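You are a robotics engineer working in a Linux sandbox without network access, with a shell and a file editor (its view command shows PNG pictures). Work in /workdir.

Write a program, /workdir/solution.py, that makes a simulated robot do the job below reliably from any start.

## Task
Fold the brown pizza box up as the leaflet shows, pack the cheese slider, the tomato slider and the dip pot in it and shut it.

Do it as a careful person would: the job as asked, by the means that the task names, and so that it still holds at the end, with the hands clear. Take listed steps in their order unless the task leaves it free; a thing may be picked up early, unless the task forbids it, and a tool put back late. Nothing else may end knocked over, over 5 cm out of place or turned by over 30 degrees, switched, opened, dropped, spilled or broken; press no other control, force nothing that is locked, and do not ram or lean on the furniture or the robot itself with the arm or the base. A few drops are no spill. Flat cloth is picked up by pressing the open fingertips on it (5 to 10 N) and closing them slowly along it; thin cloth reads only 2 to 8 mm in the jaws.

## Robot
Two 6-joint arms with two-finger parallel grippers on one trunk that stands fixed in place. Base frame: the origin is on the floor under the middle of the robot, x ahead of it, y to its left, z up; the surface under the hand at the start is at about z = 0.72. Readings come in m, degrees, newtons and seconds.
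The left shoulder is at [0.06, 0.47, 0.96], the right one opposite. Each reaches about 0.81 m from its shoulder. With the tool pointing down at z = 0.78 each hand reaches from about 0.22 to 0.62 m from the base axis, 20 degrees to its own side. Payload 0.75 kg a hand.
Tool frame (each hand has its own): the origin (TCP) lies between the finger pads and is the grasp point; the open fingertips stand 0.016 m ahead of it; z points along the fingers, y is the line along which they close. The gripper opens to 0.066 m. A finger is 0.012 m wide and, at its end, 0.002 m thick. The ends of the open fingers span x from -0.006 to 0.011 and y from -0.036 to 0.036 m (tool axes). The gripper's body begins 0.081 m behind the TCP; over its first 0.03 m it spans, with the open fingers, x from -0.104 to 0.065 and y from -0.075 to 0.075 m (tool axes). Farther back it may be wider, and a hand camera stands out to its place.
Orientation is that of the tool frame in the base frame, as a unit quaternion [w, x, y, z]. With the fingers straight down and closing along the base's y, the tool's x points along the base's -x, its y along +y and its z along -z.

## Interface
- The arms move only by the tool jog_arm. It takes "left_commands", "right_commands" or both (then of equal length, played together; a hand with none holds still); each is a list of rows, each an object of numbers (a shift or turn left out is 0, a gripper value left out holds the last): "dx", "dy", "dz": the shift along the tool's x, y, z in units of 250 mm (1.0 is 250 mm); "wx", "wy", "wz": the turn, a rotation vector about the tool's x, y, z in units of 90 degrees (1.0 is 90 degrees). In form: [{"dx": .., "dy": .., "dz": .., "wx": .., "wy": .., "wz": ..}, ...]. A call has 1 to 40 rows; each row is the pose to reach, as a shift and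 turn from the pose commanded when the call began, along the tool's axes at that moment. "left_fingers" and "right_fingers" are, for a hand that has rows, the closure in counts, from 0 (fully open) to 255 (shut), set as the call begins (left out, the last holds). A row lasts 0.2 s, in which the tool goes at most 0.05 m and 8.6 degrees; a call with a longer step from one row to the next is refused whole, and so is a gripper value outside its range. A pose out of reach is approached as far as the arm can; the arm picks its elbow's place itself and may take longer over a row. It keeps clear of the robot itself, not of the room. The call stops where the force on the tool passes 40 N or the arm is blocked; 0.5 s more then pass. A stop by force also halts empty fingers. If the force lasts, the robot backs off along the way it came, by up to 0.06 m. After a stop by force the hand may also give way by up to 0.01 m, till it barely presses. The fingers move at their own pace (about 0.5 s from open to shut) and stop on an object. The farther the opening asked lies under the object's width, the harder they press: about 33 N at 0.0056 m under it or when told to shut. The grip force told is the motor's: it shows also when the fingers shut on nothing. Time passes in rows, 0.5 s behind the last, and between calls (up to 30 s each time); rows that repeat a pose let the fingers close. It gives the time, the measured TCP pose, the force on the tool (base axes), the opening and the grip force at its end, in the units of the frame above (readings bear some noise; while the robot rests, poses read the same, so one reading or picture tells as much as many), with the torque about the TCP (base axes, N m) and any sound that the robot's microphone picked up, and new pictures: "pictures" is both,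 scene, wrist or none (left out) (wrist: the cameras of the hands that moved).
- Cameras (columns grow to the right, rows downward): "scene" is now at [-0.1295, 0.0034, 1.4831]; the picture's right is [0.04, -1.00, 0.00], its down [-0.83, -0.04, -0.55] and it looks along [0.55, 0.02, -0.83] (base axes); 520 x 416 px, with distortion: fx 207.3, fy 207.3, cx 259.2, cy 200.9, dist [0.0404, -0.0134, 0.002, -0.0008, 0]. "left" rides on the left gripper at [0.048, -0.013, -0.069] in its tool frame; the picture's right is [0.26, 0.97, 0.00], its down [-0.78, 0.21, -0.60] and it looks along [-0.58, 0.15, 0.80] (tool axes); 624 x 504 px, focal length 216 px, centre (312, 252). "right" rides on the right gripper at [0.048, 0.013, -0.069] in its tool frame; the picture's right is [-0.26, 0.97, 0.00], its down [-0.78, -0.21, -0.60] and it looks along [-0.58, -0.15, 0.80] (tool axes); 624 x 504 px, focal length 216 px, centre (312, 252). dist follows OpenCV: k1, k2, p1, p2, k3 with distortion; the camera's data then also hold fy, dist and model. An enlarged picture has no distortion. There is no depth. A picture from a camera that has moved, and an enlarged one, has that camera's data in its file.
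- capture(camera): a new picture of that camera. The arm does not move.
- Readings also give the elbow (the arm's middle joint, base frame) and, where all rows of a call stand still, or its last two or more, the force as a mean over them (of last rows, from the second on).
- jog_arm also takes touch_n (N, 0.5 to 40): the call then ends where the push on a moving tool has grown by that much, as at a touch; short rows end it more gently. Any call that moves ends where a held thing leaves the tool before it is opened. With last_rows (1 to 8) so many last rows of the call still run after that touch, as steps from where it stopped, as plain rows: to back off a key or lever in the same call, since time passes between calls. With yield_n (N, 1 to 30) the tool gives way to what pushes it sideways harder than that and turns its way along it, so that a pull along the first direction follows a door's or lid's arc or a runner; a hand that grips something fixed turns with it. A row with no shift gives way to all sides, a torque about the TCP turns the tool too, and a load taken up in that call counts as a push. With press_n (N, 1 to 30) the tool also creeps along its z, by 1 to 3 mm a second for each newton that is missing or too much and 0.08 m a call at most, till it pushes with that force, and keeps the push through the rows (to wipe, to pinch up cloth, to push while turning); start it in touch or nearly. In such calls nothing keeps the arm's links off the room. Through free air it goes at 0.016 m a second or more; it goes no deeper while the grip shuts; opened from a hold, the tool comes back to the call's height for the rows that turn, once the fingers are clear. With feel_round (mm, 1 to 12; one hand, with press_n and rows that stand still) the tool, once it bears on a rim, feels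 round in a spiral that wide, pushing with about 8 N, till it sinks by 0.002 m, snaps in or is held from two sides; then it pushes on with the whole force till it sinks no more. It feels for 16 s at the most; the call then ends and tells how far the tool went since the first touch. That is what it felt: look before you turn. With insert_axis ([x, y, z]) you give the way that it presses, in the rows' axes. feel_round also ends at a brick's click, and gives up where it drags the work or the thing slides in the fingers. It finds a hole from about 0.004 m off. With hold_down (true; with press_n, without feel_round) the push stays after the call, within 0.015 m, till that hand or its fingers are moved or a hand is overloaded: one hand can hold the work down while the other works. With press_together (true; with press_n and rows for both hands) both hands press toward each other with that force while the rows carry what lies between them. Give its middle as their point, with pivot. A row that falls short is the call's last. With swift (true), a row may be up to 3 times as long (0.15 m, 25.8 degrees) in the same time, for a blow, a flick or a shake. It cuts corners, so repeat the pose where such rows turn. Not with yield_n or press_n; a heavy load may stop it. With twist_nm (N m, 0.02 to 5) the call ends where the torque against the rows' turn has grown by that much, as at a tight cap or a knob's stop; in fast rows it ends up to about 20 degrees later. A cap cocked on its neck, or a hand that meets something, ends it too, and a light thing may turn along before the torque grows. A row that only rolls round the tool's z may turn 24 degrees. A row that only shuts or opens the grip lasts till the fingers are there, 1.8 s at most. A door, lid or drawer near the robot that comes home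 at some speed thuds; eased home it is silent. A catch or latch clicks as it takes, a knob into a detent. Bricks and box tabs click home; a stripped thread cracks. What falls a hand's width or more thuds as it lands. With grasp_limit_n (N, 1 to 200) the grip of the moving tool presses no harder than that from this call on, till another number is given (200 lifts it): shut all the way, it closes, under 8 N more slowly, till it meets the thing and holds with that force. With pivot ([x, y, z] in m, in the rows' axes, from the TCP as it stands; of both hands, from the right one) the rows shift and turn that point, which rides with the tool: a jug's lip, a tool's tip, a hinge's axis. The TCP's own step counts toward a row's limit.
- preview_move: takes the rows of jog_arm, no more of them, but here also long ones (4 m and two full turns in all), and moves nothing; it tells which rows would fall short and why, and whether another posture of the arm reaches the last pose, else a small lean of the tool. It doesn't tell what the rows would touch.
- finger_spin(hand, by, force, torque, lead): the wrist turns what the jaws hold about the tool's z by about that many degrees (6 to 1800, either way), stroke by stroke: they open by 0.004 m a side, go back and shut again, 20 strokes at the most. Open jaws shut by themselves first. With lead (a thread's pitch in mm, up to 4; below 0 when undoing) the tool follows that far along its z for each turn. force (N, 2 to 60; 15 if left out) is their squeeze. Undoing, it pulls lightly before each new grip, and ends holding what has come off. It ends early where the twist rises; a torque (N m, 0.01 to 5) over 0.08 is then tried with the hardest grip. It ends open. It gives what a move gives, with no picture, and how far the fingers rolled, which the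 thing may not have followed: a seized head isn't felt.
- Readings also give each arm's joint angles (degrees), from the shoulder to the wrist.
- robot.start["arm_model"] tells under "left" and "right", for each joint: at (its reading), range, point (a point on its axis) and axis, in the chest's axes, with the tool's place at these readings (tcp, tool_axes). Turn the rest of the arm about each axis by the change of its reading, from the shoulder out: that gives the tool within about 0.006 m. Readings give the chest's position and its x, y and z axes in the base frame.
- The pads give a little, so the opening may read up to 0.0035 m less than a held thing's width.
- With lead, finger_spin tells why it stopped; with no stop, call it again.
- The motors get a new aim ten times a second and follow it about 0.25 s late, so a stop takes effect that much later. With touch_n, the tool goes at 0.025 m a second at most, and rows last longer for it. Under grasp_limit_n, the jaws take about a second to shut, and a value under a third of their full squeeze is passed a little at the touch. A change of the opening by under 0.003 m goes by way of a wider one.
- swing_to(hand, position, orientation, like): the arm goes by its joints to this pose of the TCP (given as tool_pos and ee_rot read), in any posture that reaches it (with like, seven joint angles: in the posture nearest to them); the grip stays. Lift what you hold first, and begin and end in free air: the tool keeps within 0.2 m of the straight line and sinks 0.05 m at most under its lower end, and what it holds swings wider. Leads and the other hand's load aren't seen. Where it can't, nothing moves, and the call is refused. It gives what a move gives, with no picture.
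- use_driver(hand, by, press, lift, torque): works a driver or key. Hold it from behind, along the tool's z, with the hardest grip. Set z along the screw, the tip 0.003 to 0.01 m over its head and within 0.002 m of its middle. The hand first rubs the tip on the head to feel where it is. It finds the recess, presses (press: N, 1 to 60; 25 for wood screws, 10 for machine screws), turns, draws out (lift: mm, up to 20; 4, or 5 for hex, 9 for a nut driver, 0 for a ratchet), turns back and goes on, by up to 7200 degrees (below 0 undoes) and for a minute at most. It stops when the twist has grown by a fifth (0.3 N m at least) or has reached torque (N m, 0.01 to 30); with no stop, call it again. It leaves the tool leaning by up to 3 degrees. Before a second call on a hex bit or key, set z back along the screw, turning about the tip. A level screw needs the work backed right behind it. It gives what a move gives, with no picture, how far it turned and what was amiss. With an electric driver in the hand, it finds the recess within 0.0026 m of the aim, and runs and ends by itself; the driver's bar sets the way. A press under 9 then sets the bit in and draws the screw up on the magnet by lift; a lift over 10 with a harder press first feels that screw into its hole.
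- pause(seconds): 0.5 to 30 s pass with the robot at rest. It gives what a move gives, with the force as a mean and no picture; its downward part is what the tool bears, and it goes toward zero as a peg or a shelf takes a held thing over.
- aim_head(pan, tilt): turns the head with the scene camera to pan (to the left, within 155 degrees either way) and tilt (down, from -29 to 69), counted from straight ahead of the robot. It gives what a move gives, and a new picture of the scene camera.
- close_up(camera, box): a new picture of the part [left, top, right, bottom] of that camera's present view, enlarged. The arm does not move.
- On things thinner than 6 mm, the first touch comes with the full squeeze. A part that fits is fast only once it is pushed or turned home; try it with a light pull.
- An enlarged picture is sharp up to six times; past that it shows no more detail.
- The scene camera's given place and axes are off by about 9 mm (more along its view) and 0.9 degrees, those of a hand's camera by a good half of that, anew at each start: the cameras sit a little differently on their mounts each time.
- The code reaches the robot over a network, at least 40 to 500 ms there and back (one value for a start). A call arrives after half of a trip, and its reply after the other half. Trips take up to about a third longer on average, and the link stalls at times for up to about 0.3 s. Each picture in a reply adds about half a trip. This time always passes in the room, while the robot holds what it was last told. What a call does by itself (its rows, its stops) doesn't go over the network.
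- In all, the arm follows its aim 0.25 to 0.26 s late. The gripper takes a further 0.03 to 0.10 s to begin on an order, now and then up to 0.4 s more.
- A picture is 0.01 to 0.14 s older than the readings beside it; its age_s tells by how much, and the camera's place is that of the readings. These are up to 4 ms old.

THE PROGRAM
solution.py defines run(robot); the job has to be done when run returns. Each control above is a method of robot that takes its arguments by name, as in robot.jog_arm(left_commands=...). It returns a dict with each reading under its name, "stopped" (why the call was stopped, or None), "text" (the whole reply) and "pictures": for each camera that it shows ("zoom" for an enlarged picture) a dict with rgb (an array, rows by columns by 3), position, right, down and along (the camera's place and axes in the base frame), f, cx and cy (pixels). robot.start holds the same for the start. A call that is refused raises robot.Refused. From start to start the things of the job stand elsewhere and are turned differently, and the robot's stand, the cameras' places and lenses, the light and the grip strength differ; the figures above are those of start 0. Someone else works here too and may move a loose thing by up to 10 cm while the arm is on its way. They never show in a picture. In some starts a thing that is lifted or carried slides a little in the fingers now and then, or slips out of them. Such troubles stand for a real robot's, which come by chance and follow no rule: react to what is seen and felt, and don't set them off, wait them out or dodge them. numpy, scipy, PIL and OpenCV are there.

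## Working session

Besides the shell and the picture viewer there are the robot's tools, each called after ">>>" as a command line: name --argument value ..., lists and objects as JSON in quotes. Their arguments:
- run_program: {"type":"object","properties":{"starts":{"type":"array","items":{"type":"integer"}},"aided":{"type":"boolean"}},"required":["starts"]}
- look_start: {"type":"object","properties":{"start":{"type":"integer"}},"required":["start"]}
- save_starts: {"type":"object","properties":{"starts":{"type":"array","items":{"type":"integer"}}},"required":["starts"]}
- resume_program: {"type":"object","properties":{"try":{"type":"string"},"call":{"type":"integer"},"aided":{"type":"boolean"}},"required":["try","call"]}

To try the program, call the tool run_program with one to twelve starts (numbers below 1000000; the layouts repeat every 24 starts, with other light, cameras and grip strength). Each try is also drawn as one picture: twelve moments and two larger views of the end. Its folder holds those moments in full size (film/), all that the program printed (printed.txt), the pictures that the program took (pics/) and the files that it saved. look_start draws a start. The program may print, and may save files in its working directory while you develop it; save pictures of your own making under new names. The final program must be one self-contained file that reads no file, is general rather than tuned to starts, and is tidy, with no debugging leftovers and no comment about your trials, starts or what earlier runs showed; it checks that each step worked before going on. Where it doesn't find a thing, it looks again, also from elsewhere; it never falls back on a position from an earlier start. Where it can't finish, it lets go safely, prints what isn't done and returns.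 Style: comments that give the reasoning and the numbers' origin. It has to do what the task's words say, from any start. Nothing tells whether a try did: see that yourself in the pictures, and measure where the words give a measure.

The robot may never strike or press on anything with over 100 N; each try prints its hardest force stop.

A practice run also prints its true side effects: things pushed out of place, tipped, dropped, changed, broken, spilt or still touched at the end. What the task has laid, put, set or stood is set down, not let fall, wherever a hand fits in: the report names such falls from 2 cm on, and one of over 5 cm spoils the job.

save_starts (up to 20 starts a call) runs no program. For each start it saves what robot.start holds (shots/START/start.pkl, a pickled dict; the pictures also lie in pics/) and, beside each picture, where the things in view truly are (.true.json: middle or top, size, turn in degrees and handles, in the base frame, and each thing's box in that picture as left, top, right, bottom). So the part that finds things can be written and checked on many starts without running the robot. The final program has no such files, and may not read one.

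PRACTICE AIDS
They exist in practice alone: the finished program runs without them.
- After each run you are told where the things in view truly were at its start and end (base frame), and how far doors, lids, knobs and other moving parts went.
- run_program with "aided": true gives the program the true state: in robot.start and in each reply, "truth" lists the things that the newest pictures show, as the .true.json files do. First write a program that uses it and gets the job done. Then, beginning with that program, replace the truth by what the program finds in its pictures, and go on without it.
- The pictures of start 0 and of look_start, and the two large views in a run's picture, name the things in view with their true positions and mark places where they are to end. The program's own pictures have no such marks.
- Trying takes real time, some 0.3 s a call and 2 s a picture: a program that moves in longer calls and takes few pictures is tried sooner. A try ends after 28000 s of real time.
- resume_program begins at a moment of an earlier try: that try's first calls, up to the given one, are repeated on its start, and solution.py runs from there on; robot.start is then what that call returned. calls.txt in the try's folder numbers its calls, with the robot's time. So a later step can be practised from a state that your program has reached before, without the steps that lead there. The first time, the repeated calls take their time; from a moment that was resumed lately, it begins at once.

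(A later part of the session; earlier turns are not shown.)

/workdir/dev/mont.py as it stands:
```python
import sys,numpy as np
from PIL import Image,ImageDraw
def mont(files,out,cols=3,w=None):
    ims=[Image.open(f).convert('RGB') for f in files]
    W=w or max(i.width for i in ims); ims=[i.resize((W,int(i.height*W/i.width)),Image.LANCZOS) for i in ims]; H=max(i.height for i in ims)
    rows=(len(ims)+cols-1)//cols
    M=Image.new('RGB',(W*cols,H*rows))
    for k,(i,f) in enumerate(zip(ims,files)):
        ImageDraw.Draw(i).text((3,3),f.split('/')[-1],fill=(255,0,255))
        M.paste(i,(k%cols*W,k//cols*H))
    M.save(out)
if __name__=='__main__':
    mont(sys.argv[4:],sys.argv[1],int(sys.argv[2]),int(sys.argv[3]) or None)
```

>>> run_program --starts '[16]' --aided true

```text
start 16: the program ran to its end; ended at 16 s after 10 calls; force stops 0; side effects: none; picture: runs/007_start16/film.png
truly, at the start (base frame, m): brown pizza box middle [0.426, -0.197, 0.721], turned 129.0 degrees; cheese slider middle [0.625, 0.178, 0.745], turned -27.0 degrees; brown pizza box inside top [0.425, -0.199, 0.723], turned 129.0 degrees; tomato slider middle [0.665, 0.256, 0.745], turned 13.0 degrees; dip pot middle [0.585, 0.1, 0.738], turned -27.0 degrees; brown pizza box right side middle [0.348, -0.101, 0.721], turned to 0.0 degrees (shut 90.0, open 0.0); brown pizza box right front ear middle [0.44, -0.027, 0.721], turned to -0.0 degrees (shut 90.0, open 0.0); brown pizza box front wall middle [0.519, -0.123, 0.721], turned to -0.0 degrees (shut 90.0, open 0.0); brown pizza box right back ear middle [0.257, -0.175, 0.721], turned to 0.0 degrees (shut 90.0, open 0.0); brown pizza box back wall middle [0.333, -0.272, 0.721], turned to -0.0 degrees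 (shut 90.0, open 0.0); brown pizza box wall top middle [0.543, -0.103, 0.721], turned to -0.0 degrees (shut 90.0, open 0.0); brown pizza box inner wall middle [0.567, -0.084, 0.721], turned to -0.0 degrees (shut 90.0, open 0.0); brown pizza box left side middle [0.504, -0.294, 0.721], turned to 0.0 degrees (shut 90.0, open 0.0); brown pizza box left front ear middle [0.596, -0.22, 0.721], turned to -0.0 degrees (shut 90.0, open 0.0); brown pizza box left back ear middle [0.413, -0.368, 0.721], turned to 0.0 degrees (shut 90.0, open 0.0); brown pizza box lid middle [0.245, -0.344, 0.721], turned to 0.0 degrees (shut 90.0, open 0.0)
truly, at the end (base frame, m): brown pizza box middle [0.426, -0.197, 0.721], turned 129.0 degrees; cheese slider middle [0.625, 0.178, 0.745], turned -27.0 degrees; brown pizza box inside top [0.425, -0.199, 0.723], turned 129.0 degrees; tomato slider middle [0.665, 0.256, 0.745], turned 13.0 degrees; dip pot middle [0.585, 0.1, 0.738], turned -27.0 degrees; brown pizza box back wall middle [0.333, -0.272, 0.721], turned to -0.0 degrees (shut 90.0, open 0.0); brown pizza box right back ear middle [0.257, -0.175, 0.721], turned to 0.0 degrees (shut 90.0, open 0.0); brown pizza box left back ear middle [0.413, -0.368, 0.721], turned to 0.0 degrees (shut 90.0, open 0.0); brown pizza box lid middle [0.245, -0.344, 0.721], turned to 0.0 degrees (shut 90.0, open 0.0); brown pizza box right side middle [0.348, -0.101, 0.721], turned to 0.0 degrees (shut 90.0, open 0.0); brown pizza box left side middle [0.504, -0.294, 0.721], turned to 0.0 degrees (shut 90.0, open 0.0); brown pizza box right lid wing middle [0.171, -0.258, 0.721], turned to 0.0 degrees (shut 90.0, open 0.0); brown pizza box left lid wing middle [0.313, -0.435, 0.721], turned to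 0.0 degrees (shut 90.0, open 0.0); brown pizza box front wall middle [0.519, -0.123, 0.721], turned to -0.0 degrees (shut 90.0, open 0.0); brown pizza box right front ear middle [0.44, -0.027, 0.721], turned to -0.0 degrees (shut 90.0, open 0.0); pizza box leaflet middle [0.515, -0.478, 0.853], turned -136.0 degrees
truly, parts that move: brown pizza box right side turns from 90 (shut) to 0 (open) degrees: 0 at the start, 0 to 0 on the way, 0 at the end; brown pizza box right front ear turns from 90 (shut) to 0 (open) degrees: -0 at the start, -0 to -0 on the way, -0 at the end; brown pizza box front wall turns from 90 (shut) to 0 (open) degrees: -0 at the start, -0 to -0 on the way, -0 at the end; brown pizza box right back ear turns from 90 (shut) to 0 (open) degrees: 0 at the start, 0 to 0 on the way, 0 at the end; brown pizza box back wall turns from 90 (shut) to 0 (open) degrees: -0 at the start, -0 to -0 on the way, -0 at the end; brown pizza box wall top turns from 90 (shut) to 0 (open) degrees: -0 at the start, -0 to -0 on the way, -0 at the end; brown pizza box inner wall turns from 90 (shut) to 0 (open) degrees: -0 at the start, -0 to -0 on the way, -0 at the end; brown pizza box left side turns from 90 (shut) to 0 (open) degrees: 0 at the start, 0 to 0 on the way, 0 at the end
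```

```bash
cd /workdir && d=$(ls -d runs/* | tail -1); python3 dev/mont.py v/m.png 3 0 $(ls $d/pics/*right.png | tail -9)
```

```text
(no output)
```

View /workdir/v/m.png

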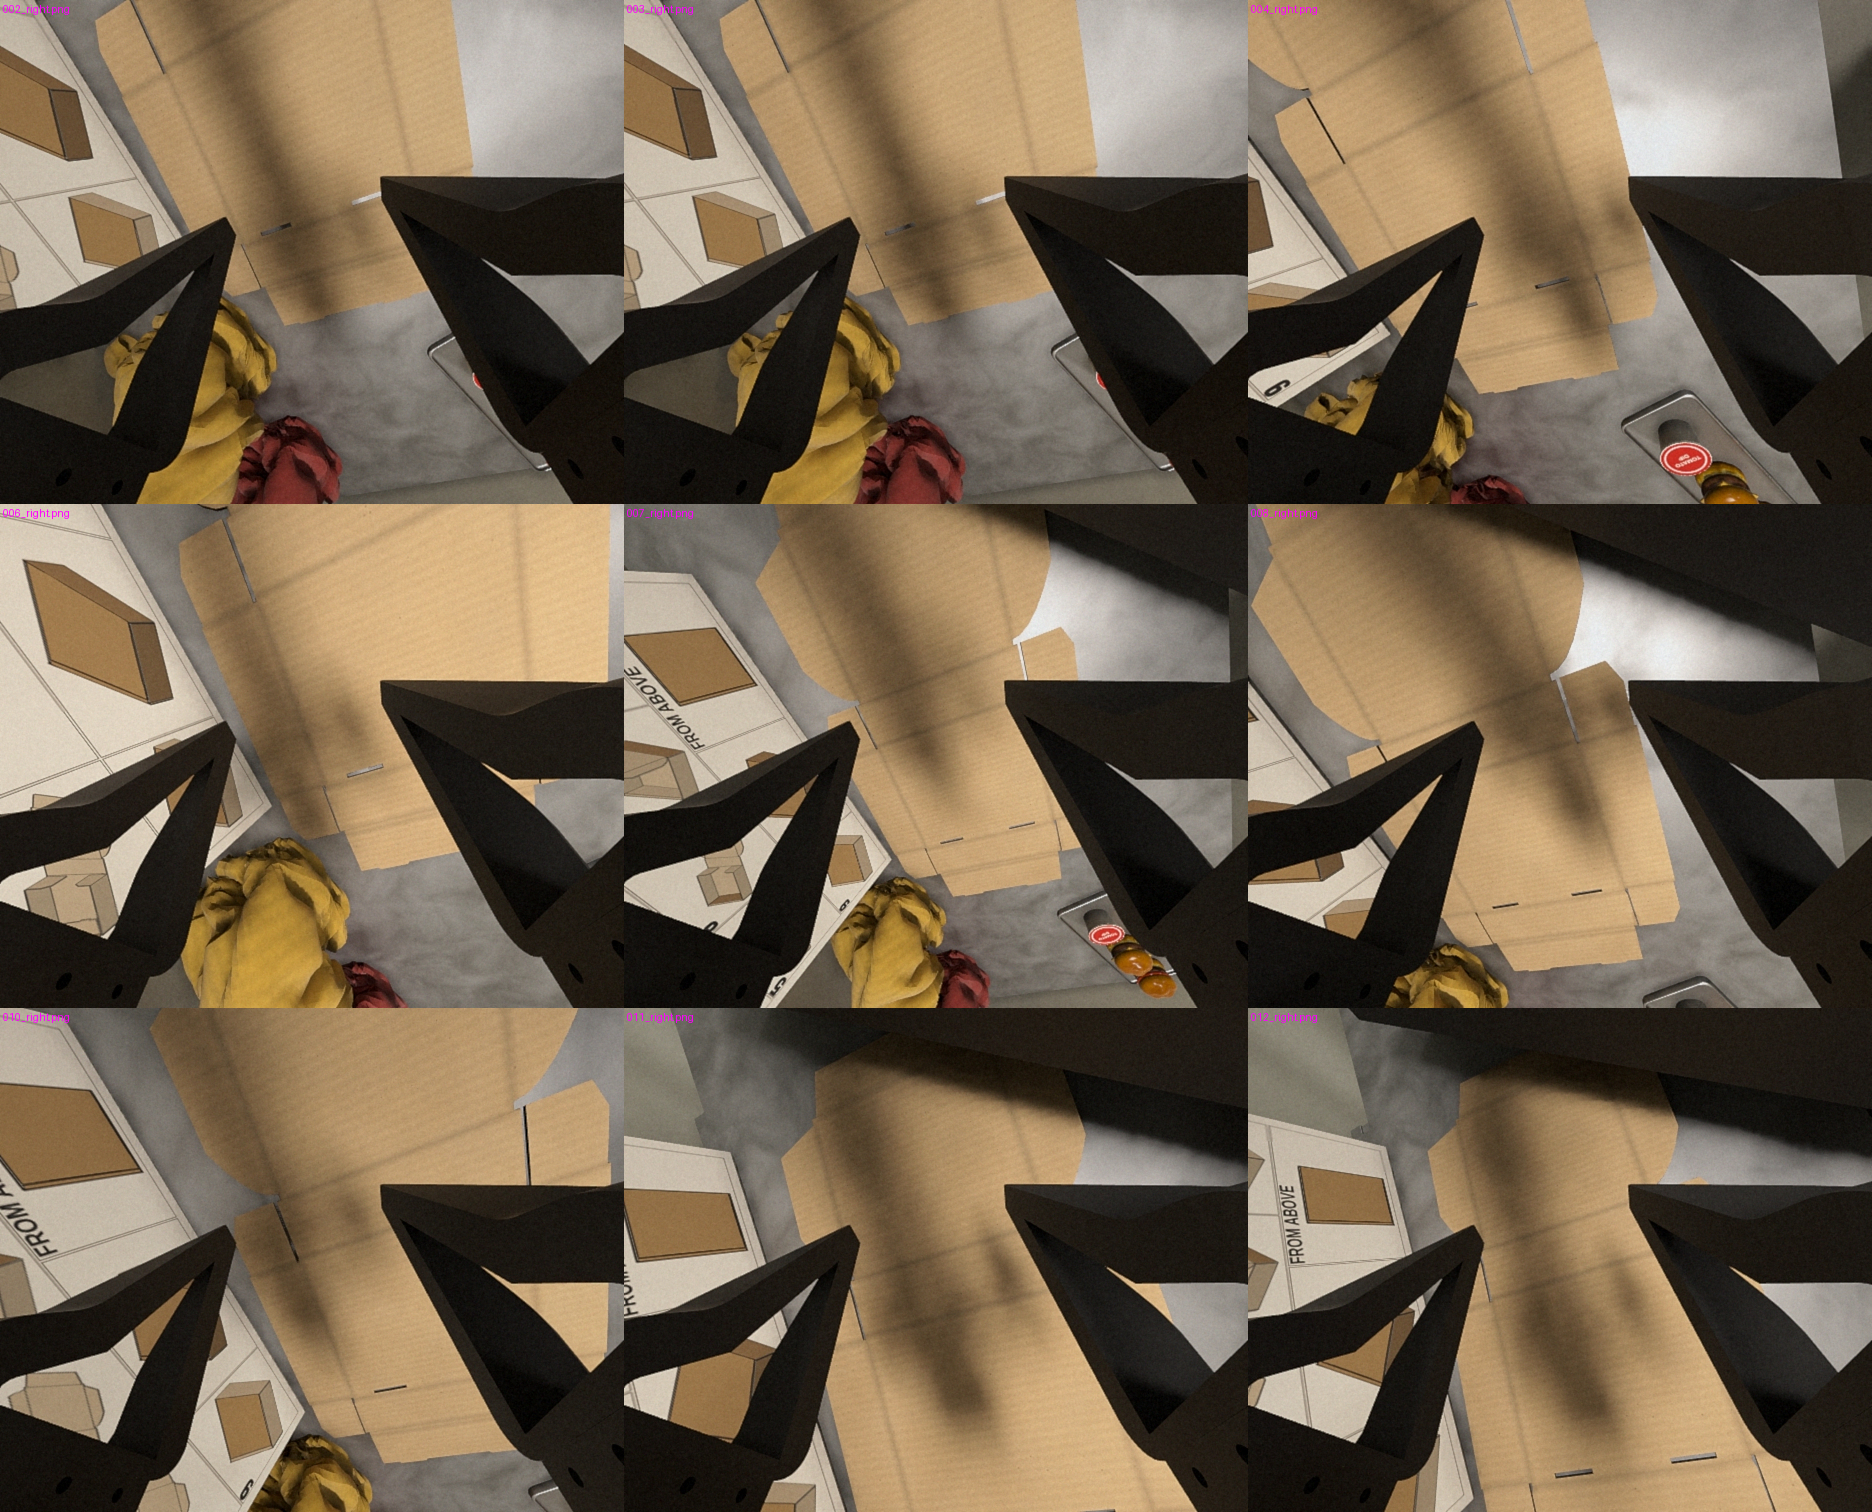

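```bash
cd /workdir && sed -i "s/,\[ (k,T\[k\]\['centre'\].*$/,end=' ')/" dev/geo1.py && python3 dev/geo1.py; python3 - <<'EOF'
import json
for c in ['scene','left','right']:
  for t in json.load(open(f'/workdir/shots/7/pics/000_{c}.true.json'))['things']:
    if 'shirt' in t['name']: print(t)
EOF
python3 dev/mont.py v/m.png 4 400 shots/{0,1,2,3,8,16,17,18}/pics/000_right.png
```

```text
0 [[0.562, -0.011], [0.51, 0.06], [0.615, -0.082]] 1 [[0.539, 0.097], [0.487, 0.027], [0.592, 0.168]] 2 [[0.595, 0.161], [0.54, 0.229], [0.651, 0.093]] 3 [[0.598, 0.176], [0.513, 0.196], [0.684, 0.155]] 4 [[0.595, 0.089], [0.54, 0.02], [0.65, 0.157]] 5 [[0.586, 0.17], [0.53, 0.238], [0.642, 0.103]] 6 [[0.552, 0.115], [0.499, 0.044], [0.604, 0.186]] 7 [[0.486, 0.049], [0.441, 0.125], [0.531, -0.026]] 8 [[0.638, 0.099], [0.58, 0.033], [0.696, 0.166]] 9 [[0.521, 0.11], [0.542, 0.195], [0.501, 0.024]] 10 [[0.517, 0.159], [0.577, 0.223], [0.457, 0.095]] 11 [[0.552, 0.069], [0.562, 0.156], [0.543, -0.019]] 12 [[0.552, 0.136], [0.522, 0.053], [0.583, 0.218]] 13 [[0.607, 0.176], [0.65, 0.253], [0.564, 0.099]] 14 [[0.629, 0.132], [0.673, 0.208], [0.584, 0.056]] 15 [[0.592, 0.201], [0.622, 0.284], [0.563, 0.118]] 16 [[0.625, 0.178], [0.665, 0.256], [0.585, 0.1]] 17 [[0.489, 0.07], [0.572, 0.041], [0.406, 0.098]] 18 [[0.612, 0.164], [0.696, 0.19], [0.528, 0.137]] 19 [[0.491, 0.144], [0.537, 0.219], [0.445, 0.069]] 20 [[0.594, 0.038], [0.656, 0.101], [0.532, -0.024]] 21 [[0.516, 0.122], [0.497, 0.036], [0.536, 0.208]] 22 [[0.5, 0.097], [0.588, 0.107], [0.413, 0.088]] 23 [[0.539, 0.078], [0.553, -0.009], [0.525, 0.165]] ('', 'centre') 24 [0. 0. 1.] [0. 0. 0.]
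('back wall', 'centre') 23 [-119.42   -0.      1.  ] [0.35 0.4  0.  ]
('back wall', 'pivot') 23 [-91.72   0.     1.  ] [0.32 0.35 0.  ]
('front wall', 'centre') 24 [119.14  -0.23   1.  ] [0.42 0.52 0.  ]
('front wall', 'pivot') 24 [91.43 -0.1   1.  ] [0.41 0.65 0.  ]
('inner wall', 'centre') 23 [180.45  -0.23   1.  ] [0.31 0.78 0.  ]
('inner wall', 'handle') 23 [199.59  -0.21   1.  ] [0.3  0.77 0.  ]
('inner wall', 'pivot') 23 [153.33  -0.21   1.  ] [0.49 0.7  0.  ]
('inside', 'top') 24 [-1.83 -0.02  3.  ] [0.39 0.51 0.  ]
('left back ear', 'centre') 23 [-117.78 -124.06    1.  ] [0.53 0.54 0.  ]
('left back ear', 'handle') 23 [-140.5  -113.09    1.  ] [0.52 0.42 0.  ]
('left back ear', 'pivot') 23 [ -88.37 -124.88    1.  ] [0.57 0.43 0.  ]
('left front ear', 'centre') 20 [ 117.26 -124.15    1.  ] [0.61 0.59 0.  ]
('left front ear', 'handle') 20 [ 140.08 -113.22    1.  ] [0.56 0.82 0.  ]
('left front ear', 'pivot') 20 [  88.05 -124.79    1.  ] [0.59 0.64 0.  ]
('left lid wing', 'centre') 3 [-237.27 -112.92    1.  ] [0.36 0.52 0.  ]
('left lid wing', 'handle') 3 [-250.18 -130.24    1.  ] [0.23 0.53 0.  ]
('left lid wing', 'pivot') 3 [-233.69  -91.25    1.  ] [0.13 0.51 0.  ]
('left side', 'centre') 24 [  -0.08 -124.23    1.  ] [0.51 0.3  0.  ]
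('left side', 'pivot') 24 [ -0.19 -96.54   1.  ] [0.56 0.45 0.  ]
('lid', 'centre') 8 [-233.36    0.03    1.  ] [0.37 0.84 0.  ]
('lid', 'pivot') 8 [-146.87    0.24    1.  ] [0.33 0.55 0.  ]
('right back ear', 'centre') 11 [-117.54  124.06    1.  ] [0.53 0.4  0.  ]
('right back ear', 'handle') 11 [-140.2   119.81    1.  ] [0.44 0.46 0.  ]
('right back ear', 'pivot') 11 [-88.41 124.56   1.  ] [0.57 0.37 0.  ]
('right front ear', 'centre') 24 [117.47 123.84   1.  ] [0.51 0.54 0.  ]
('right front ear', 'handle') 24 [140.1  119.56   1.  ] [0.51 0.73 0.  ]
('right front ear', 'pivot') 24 [ 88.07 124.71   1.  ] [0.51 0.51 0.  ]
('right lid wing', 'centre') 4 [-236.87  114.      1.  ] [0.33 0.25 0.  ]
('right lid wing', 'handle') 4 [-249.78  131.4     1.  ] [0.43 0.6  0.  ]
('right lid wing', 'pivot') 4 [-233.29   92.3     1.  ] [0.36 0.35 0.  ]
('right side', 'centre') 22 [ -0.1  124.01   1.  ] [0.51 0.48 0.  ]
('right side', 'pivot') 22 [-0.06 96.37  1.  ] [0.42 0.35 0.  ]
('wall top', 'centre') 24 [149.99  -0.18   1.  ] [0.54 0.7  0.  ]
('wall top', 'pivot') 24 [146.42  -0.27   1.  ] [0.36 0.63 0.  ]
{'name': 'yellow t-shirt', 'centre': [0.675, -0.29, 0.764], 'corners': [[0.733, -0.44, 0.727], [0.806, -0.301, 0.722], [0.666, -0.192, 0.782], [0.561, -0.303, 0.723]], 'top_z': 0.864, 'own_corners': [[0.614, -0.362, 0.723], [0.669, -0.269, 0.722], [0.708, -0.438, 0.732], [0.584, -0.296, 0.721]], 'lies_open': 0.12, 'neck': [0.775, -0.235, 0.724], 'box': [287, 142, 339, 196]}
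{'name': 'yellow t-shirt', 'centre': [0.675, -0.29, 0.764], 'corners': [[0.733, -0.44, 0.727], [0.806, -0.301, 0.722], [0.666, -0.192, 0.782], [0.561, -0.303, 0.723]], 'top_z': 0.864, 'own_corners': [[0.614, -0.362, 0.723], [0.669, -0.269, 0.722], [0.708, -0.438, 0.732], [0.584, -0.296, 0.721]], 'lies_open': 0.12, 'neck': [0.775, -0.235, 0.724], 'box': [50, 265, 139, 315]}
{'name': 'yellow t-shirt', 'centre': [0.675, -0.29, 0.764], 'corners': [[0.733, -0.44, 0.727], [0.806, -0.301, 0.722], [0.666, -0.192, 0.782], [0.561, -0.303, 0.723]], 'top_z': 0.864, 'own_corners': [[0.614, -0.362, 0.723], [0.669, -0.269, 0.722], [0.708, -0.438, 0.732], [0.584, -0.296, 0.721]], 'lies_open': 0.12, 'neck': [0.775, -0.235, 0.724], 'box': [313, 210, 438, 357]}
```

View /workdir/v/m.png

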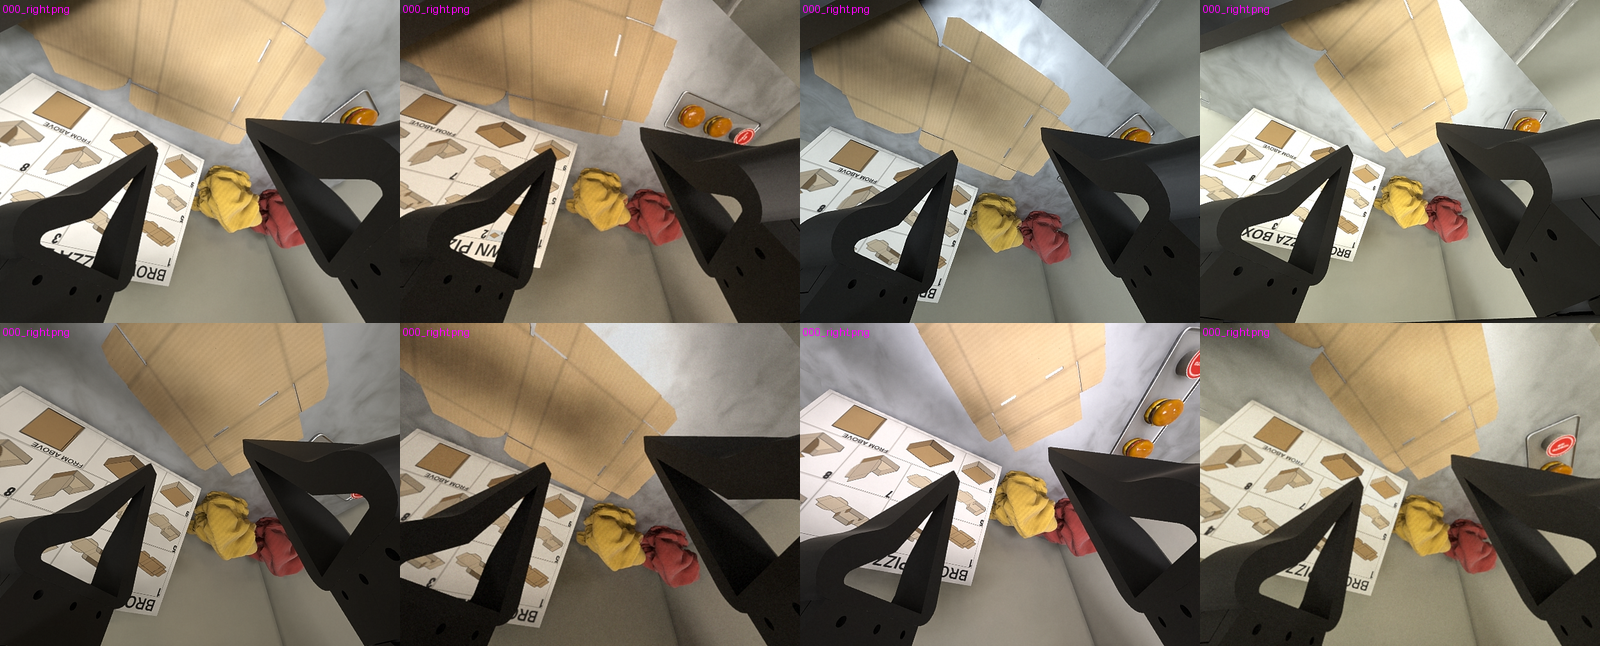

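```bash
cd /workdir && cat > dev/vis0.py <<'EOF'
import numpy as np,cv2,pickle,json
from PIL import Image
def project(p,X):
    d=np.asarray(X,float)-p['position']; z=d@p['along']; x=d@p['right']/z; y=d@p['down']/z
    if 'dist' in p:
        k1,k2,p1,p2,k3=p['dist']; r2=x*x+y*y; s=1+k1*r2+k2*r2*r2+k3*r2**3
        x,y=x*s+2*p1*x*y+p2*(r2+2*x*x),y*s+p1*(r2+2*y*y)+2*p2*x*y
    u=p['cx']+p['f']*x; v=p['cy']+p.get('fy',p['f'])*y
    u=np.where(z>0,u,-1e4)
    return np.stack([u,v],-1)
def topview(p,z=0.722,x0=-0.15,x1=1.0,y0=-0.8,y1=0.55,res=0.0025):
    xs=np.arange(x1,x0,-res); ys=np.arange(y1,y0,-res)
    X,Y=np.meshgrid(xs,ys,indexing='ij'); P=np.stack([X,Y,np.full_like(X,z)],-1)
    uv=project(p,P).astype(np.float32)
    im=cv2.remap(p['rgb'],uv[...,0],uv[...,1],cv2.INTER_LINEAR)
    px=lambda x,y:(int((y1-y)/res),int((x1-x)/res))
    return im,px
EOF
python3 - <<'EOF'
import sys; sys.path.insert(0,'/workdir/dev')
from vis0 import *
ims=[]
for i in [0,3,5,10,11,17,20,22]:
    s=pickle.load(open(f'shots/{i}/start.pkl','rb'))
    im,px=topview(s['pictures']['scene'])
    im2,_=topview(s['pictures']['right'])
    m=(im2.max(-1)>70)&(im.max(-1)<120); im[m]=im2[m]
    for x in np.arange(0,1,0.1): cv2.line(im,px(x,0.55),px(x,-0.8),(0,255,255) if abs(x-0.5)<1e-6 or x==0 else (0,120,120),1)
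    for y in np.arange(-0.7,0.55,0.1): cv2.line(im,px(1,y),px(-0.15,y),(0,255,255) if abs(y)<1e-6 else (0,120,120),1)
    for y in(0.47,-0.47): cv2.circle(im,px(0.06,y),int(0.6/0.0025),(255,0,0),1)
    ims.append(im)
Image.fromarray(np.vstack([np.hstack(ims[:4]),np.hstack(ims[4:])])).save('v/m.png')
EOF
```

```text
(no output)
```

View /workdir/v/m.png

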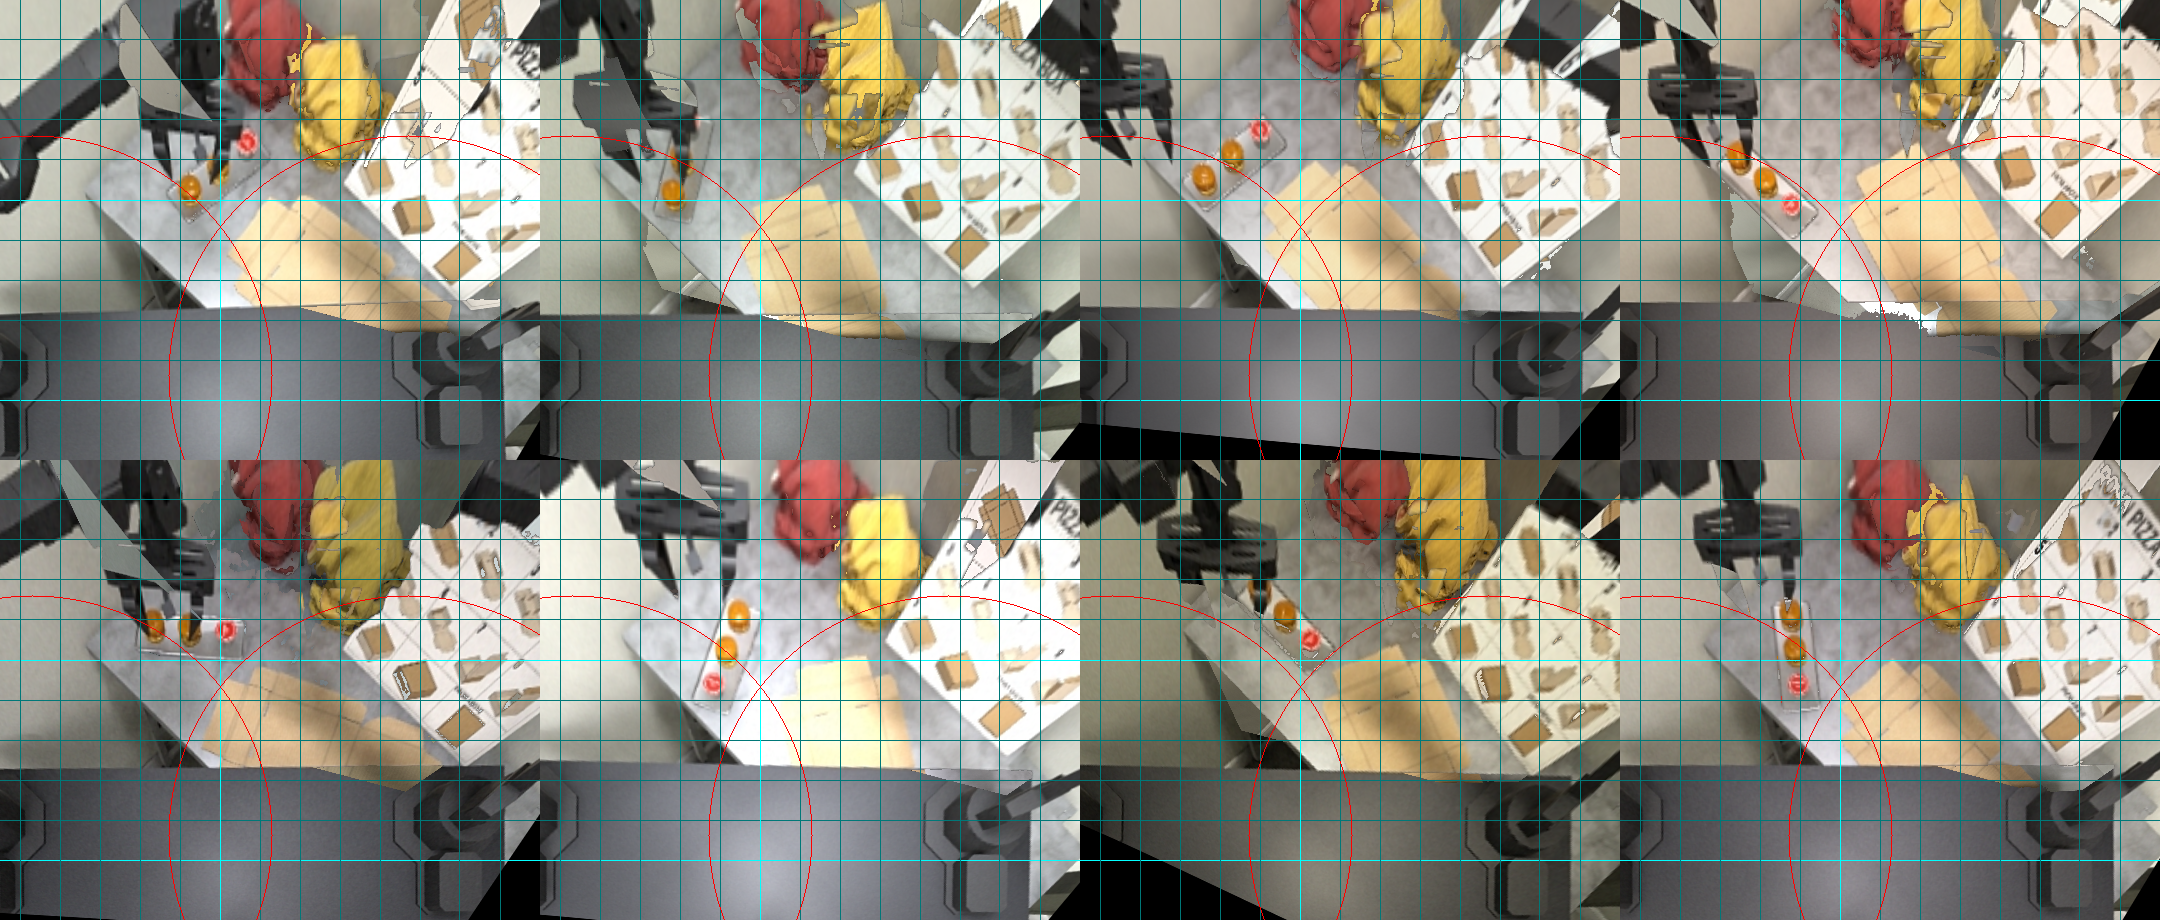

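```bash
cd /workdir && cat > dev/geo2.py <<'EOF'
import sys; sys.path.insert(0,'/workdir/dev')
from vis0 import *
from scipy.spatial.transform import Rotation as Rot
from scipy.optimize import least_squares
np.set_printoptions(precision=2,suppress=True,linewidth=200)
log=pickle.load(open('runs/007_start16/log.pkl','rb'))
c=np.array([0.426,-0.197,0.72]); B=Rot.from_euler('z',39,degrees=True).as_matrix()
def rect(p,res=0.0005):
    us=np.arange(-0.39,0.23,res); vs=np.arange(0.17,-0.17,-res)
    U,V=np.meshgrid(us,vs); P=np.stack([U,V,np.full_like(U,0.003)],-1)@B.T+c
    uv=project(p,P).astype(np.float32)
    im=cv2.remap(p['rgb'],uv[...,0],uv[...,1],cv2.INTER_CUBIC)
    px=lambda u,v:(int((u+0.39)/res),int((0.17-v)/res))
    for u in(-0.1469,-0.0916,0.0915,0.1465,0.1533):
        for v in np.arange(-0.15,0.15,0.01): cv2.circle(im,px(u,v),1,(0,0,255),-1)
    for v in(-0.0965,0.0965):
        for u in np.arange(-0.15,0.15,0.01): cv2.circle(im,px(u,v),1,(0,0,255),-1)
    return im
if __name__=='__main__':
    ims=[rect(log[k]['pictures']['right']) for k in(2,4,5,7)]
    Image.fromarray(np.vstack([np.hstack(ims[:2]),np.hstack(ims[2:])])).resize((1860,1020)).save('v/m.png')
EOF
python3 dev/geo2.py
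```

```text
(no output)
```

View /workdir/v/m.png

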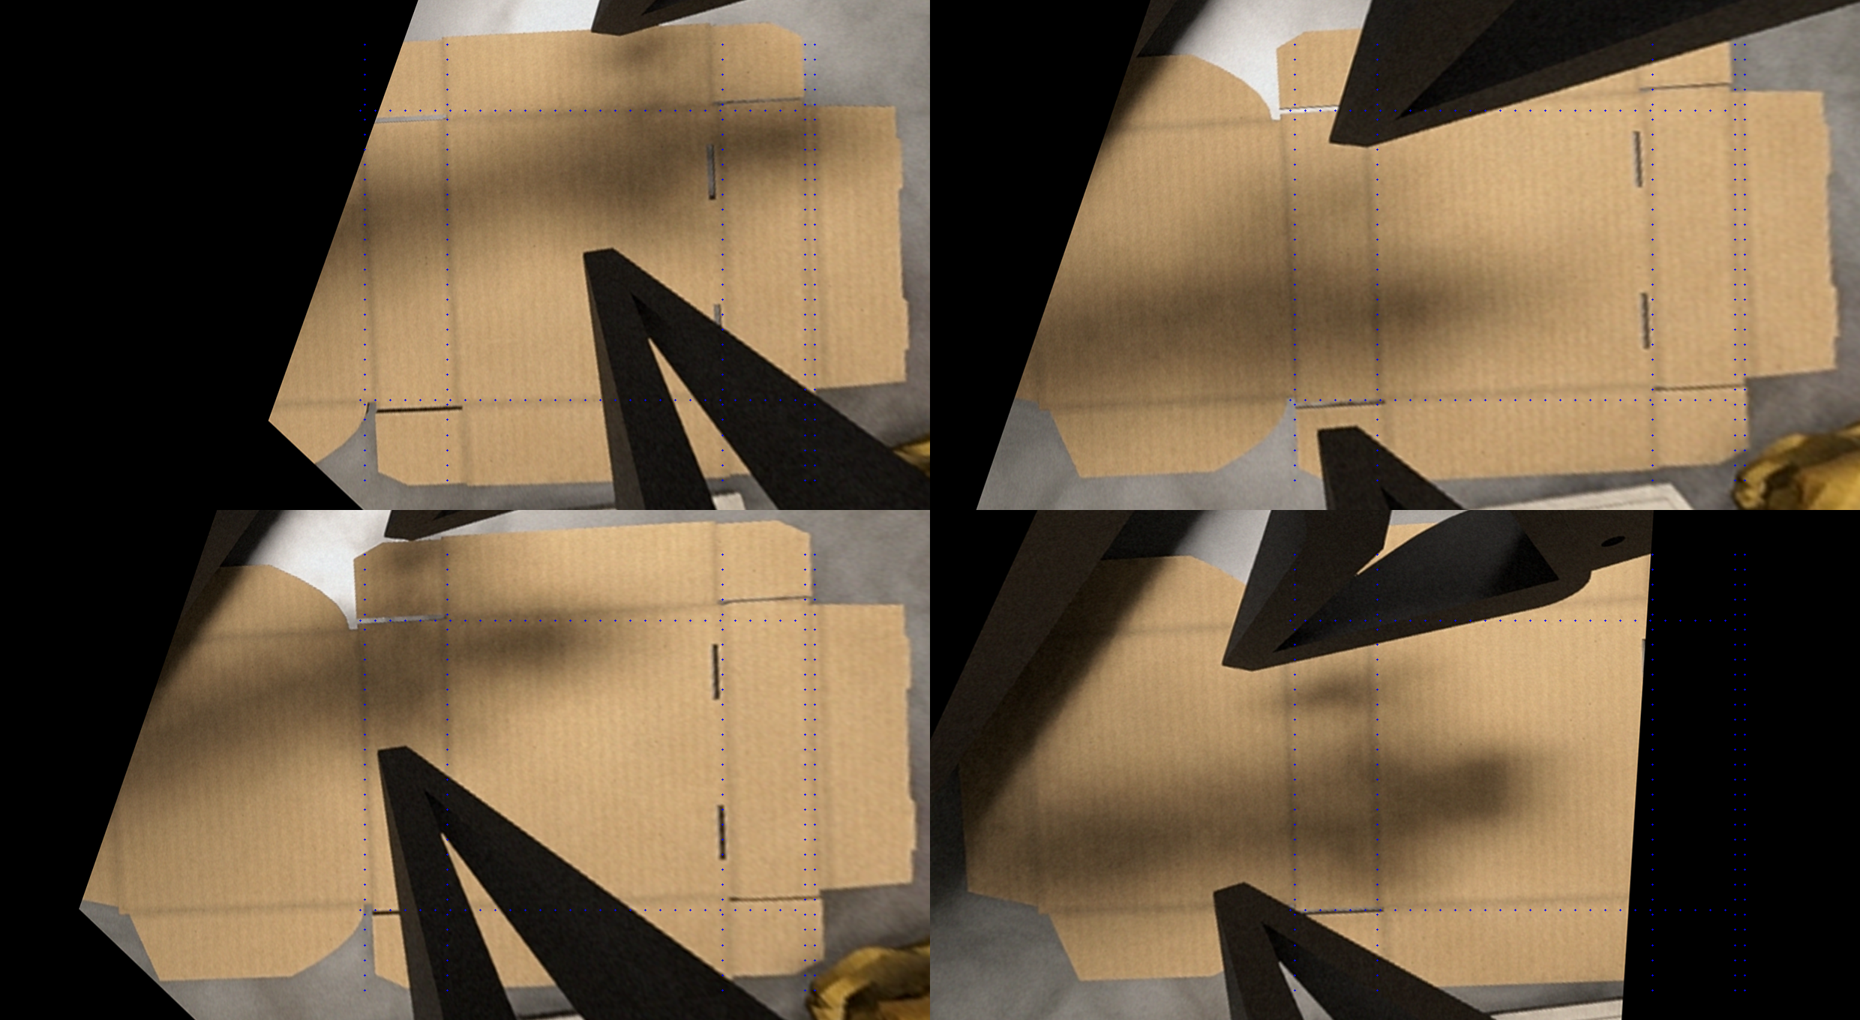

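```bash
cd /workdir && cat > dev/fit0.py <<'EOF'
import numpy as np,cv2
from scipy.spatial.transform import Rotation as Rot
from scipy.optimize import least_squares
from scipy.ndimage import map_coordinates
HALF=[(204.8,0),(204.8,36),(207.5,37),(207.5,69),(204.8,70),(204.8,92.5),(153.3,92.5),(146.5,92.5),(146.5,96),None,(147,99),(147,139),(128,150.2),(88.2,150.2),(88.2,151.7),(-88.2,151.7),(-88.2,150.2),(-128,150.2),(-147,139),(-147,99),None,
(-152,96),(-158,108),(-172,120),(-204,135.6),(-292,135.6),(-312,92.3),(-319.8,92.3),(-319.8,88),(-368,78),(-368,0)]
def outline(step=4):
    P=[];N=[]
    for a,b in zip(HALF[:-1],HALF[1:]):
        if a is None or b is None: continue
        a=np.array(a,float);b=np.array(b,float);L=np.linalg.norm(b-a)
        if L<8: continue
        d=(b-a)/L;n=np.array([d[1],-d[0]])
        for t in np.arange(3,L-2,step):
            for s in(1,-1): P.append((a+d*t)*[1,s]);N.append(n*[1,s])
    return np.array(P)/1000,np.array(N)
def chroma(rgb):
    a=cv2.GaussianBlur(rgb.astype(np.float32),(0,0),0.7)
    return (a[...,0]-a[...,2])/(a.sum(-1)+30)
def proj(K,R,t,X):
    d=(X-t)@R; return d[...,:2]/d[...,2:]*K[0]+K[1:]
def fit(p,R,t,reach=(25,12,6,3,3)):
    K=np.array([p['f'],p['cx'],p['cy']]); C=chroma(p['rgb']); V=p['rgb'].max(-1).astype(np.float32)
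    P,N=outline(); H,W=C.shape
    for r in reach:
        z=np.where(((t[:2]-P)*N).sum(1)>0,0.0005,0.003)
        X=np.c_[P,z]; u=proj(K,R,t,X); T=proj(K,R,t,X+np.c_[N[:,1],-N[:,0],0*z]*0.001)-u; o=proj(K,R,t,X+np.c_[N,0*z]*0.001)-u
        n=np.c_[T[:,1],-T[:,0]]; n/=np.linalg.norm(n,axis=1)[:,None]; n*=np.sign((n*o).sum(1))[:,None]
        s=np.arange(-r-3,r+3.01,0.5); S=u[:,None]+n[:,None]*s[None,:,None]
        ok=(S[...,0].min(1)>1)&(S[...,0].max(1)<W-2)&(S[...,1].min(1)>1)&(S[...,1].max(1)<H-2)&(((X-t)@R)[:,2]>0.02)
        c=map_coordinates(C,[S[...,1]-0.5,S[...,0]-0.5],order=1); v=map_coordinates(V,[S[...,1]-0.5,S[...,0]-0.5],order=1)
        g=c[:,4:-8]-c[:,8:-4]; vm=np.minimum(v[:,:-12],v[:,12:]); g=g*(vm>55)
        k=g.argmax(1); i=np.arange(len(k)); ok&=(g[i,k]>0.05)&(k>0)&(k<g.shape[1]-1)
        kk=np.clip(k,1,g.shape[1]-2); a,b,cc=g[i,kk-1],g[i,kk],g[i,kk+1]; sub=np.clip(0.5*(a-cc)/(a-2*b+cc-1e-9),-1,1)
        m=u+n*(s[6:-6][kk]+sub*0.5)[:,None]
        def res(x): return ((proj(K,R@Rot.from_rotvec(x[:3]).as_matrix(),t+x[3:],X[ok])-m[ok])*n[ok]).sum(1)
        x=least_squares(lambda x:np.r_[res(x),x[:3]/0.1,x[3:]/0.03],np.zeros(6),loss='cauchy',f_scale=max(0.5,r/5)).x
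        e=res(x); R=R@Rot.from_rotvec(x[:3]).as_matrix(); t=t+x[3:]
    return R,t,ok.sum(),np.median(abs(e))
EOF
cat > dev/geo3.py <<'EOF'
import sys; sys.path.insert(0,'/workdir/dev')
from geo2 import *
from fit0 import *
res=0.0003
us=np.arange(-0.39,0.22,res); vs=np.arange(0.165,-0.165,-res); U,V=np.meshgrid(us,vs); P=np.stack([U,V,np.full_like(U,0.003)],-1)
acc=0;wt=0
for r in log:
    p=r['pictures']['right']; R0=B.T@np.column_stack([p['right'],p['down'],p['along']]); t0=B.T@(p['position']-c)
    R,t,n,e=fit(p,R0,t0); print(n,round(e,2),(t-t0)*1000,np.degrees(Rot.from_matrix(R@R0.T).as_rotvec()),r['right_joint angles'])
    uv=(proj(np.array([p['f'],p['cx'],p['cy']]),R,t,P)-0.5).astype(np.float32)
    im=cv2.remap(p['rgb'],uv[...,0],uv[...,1],cv2.INTER_CUBIC).astype(float)
    w=cv2.erode((im.max(-1)>62).astype(np.uint8),np.ones((1,1)))/np.linalg.norm(P-t,axis=-1)**6
    acc=acc+im*w[...,None]; wt=wt+w
im=(acc/(wt[...,None]+1e-9)).astype(np.uint8)
px=lambda u,v:(int(round((u+0.39)/res)),int(round((0.165-v)/res)))
Pp,N=outline()
for q in Pp: cv2.circle(im,px(*q),1,(0,0,255),-1)
for u in(-0.3198,-0.1469,-0.0916,0.0915,0.1465,0.1533):
    for v in np.arange(-0.09,0.091,0.01): cv2.circle(im,px(u,v),1,(0,0,255),-1)
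for v in(-0.0965,0.0965):
    for u in np.arange(-0.09,0.091,0.01): cv2.circle(im,px(u,v),1,(0,0,255),-1)
Image.fromarray(im).save('v/m.png')
EOF
python3 dev/geo3.py
```

```text
149 0.27 [ 3.26 -4.22 -1.28] [ 0.91  0.62 -2.35] [37.7, 67.0, 0.0, 14.8, 0.3, 117.2, 1.4]
144 0.23 [ 3.18 -3.97 -1.04] [ 0.85  0.68 -2.3 ] [37.7, 67.3, 0.0, 14.1, 0.3, 117.5, 1.3]
161 0.24 [4.36 1.04 0.78] [ 0.02  0.94 -2.81] [47.1, 47.3, 0.0, 59.9, 2.9, 92.2, 10.0]
152 0.2 [ 8.08 -0.96 -3.72] [ 0.4   0.87 -2.88] [28.8, 45.4, 0.0, 61.9, -2.4, 91.5, -7.1]
198 0.44 [ 7.63  5.09 -3.78] [-0.38  0.59 -3.41] [37.7, 10.7, 0.0, 108.5, -0.1, 74.9, 1.3]
209 0.32 [ 7.77  5.14 -3.6 ] [-0.83  0.72 -3.27] [50.5, 23.3, 0.0, 105.1, 4.2, 70.0, 11.4]
203 0.53 [ 8.02  2.97 -4.46] [-0.02  0.55 -3.52] [26.9, 22.2, 0.0, 106.5, -3.2, 69.7, -7.7]
81 0.47 [  2.99 -28.26  -2.32] [ 4.93  1.12 -3.87] [37.4, 31.4, 0.0, 98.4, 0.2, 88.4, 0.6]
90 0.37 [  1.02  13.64 -10.23] [-3.65 -0.14 -2.13] [37.4, 39.4, 0.0, 79.8, 0.7, 104.2, 0.8]
```

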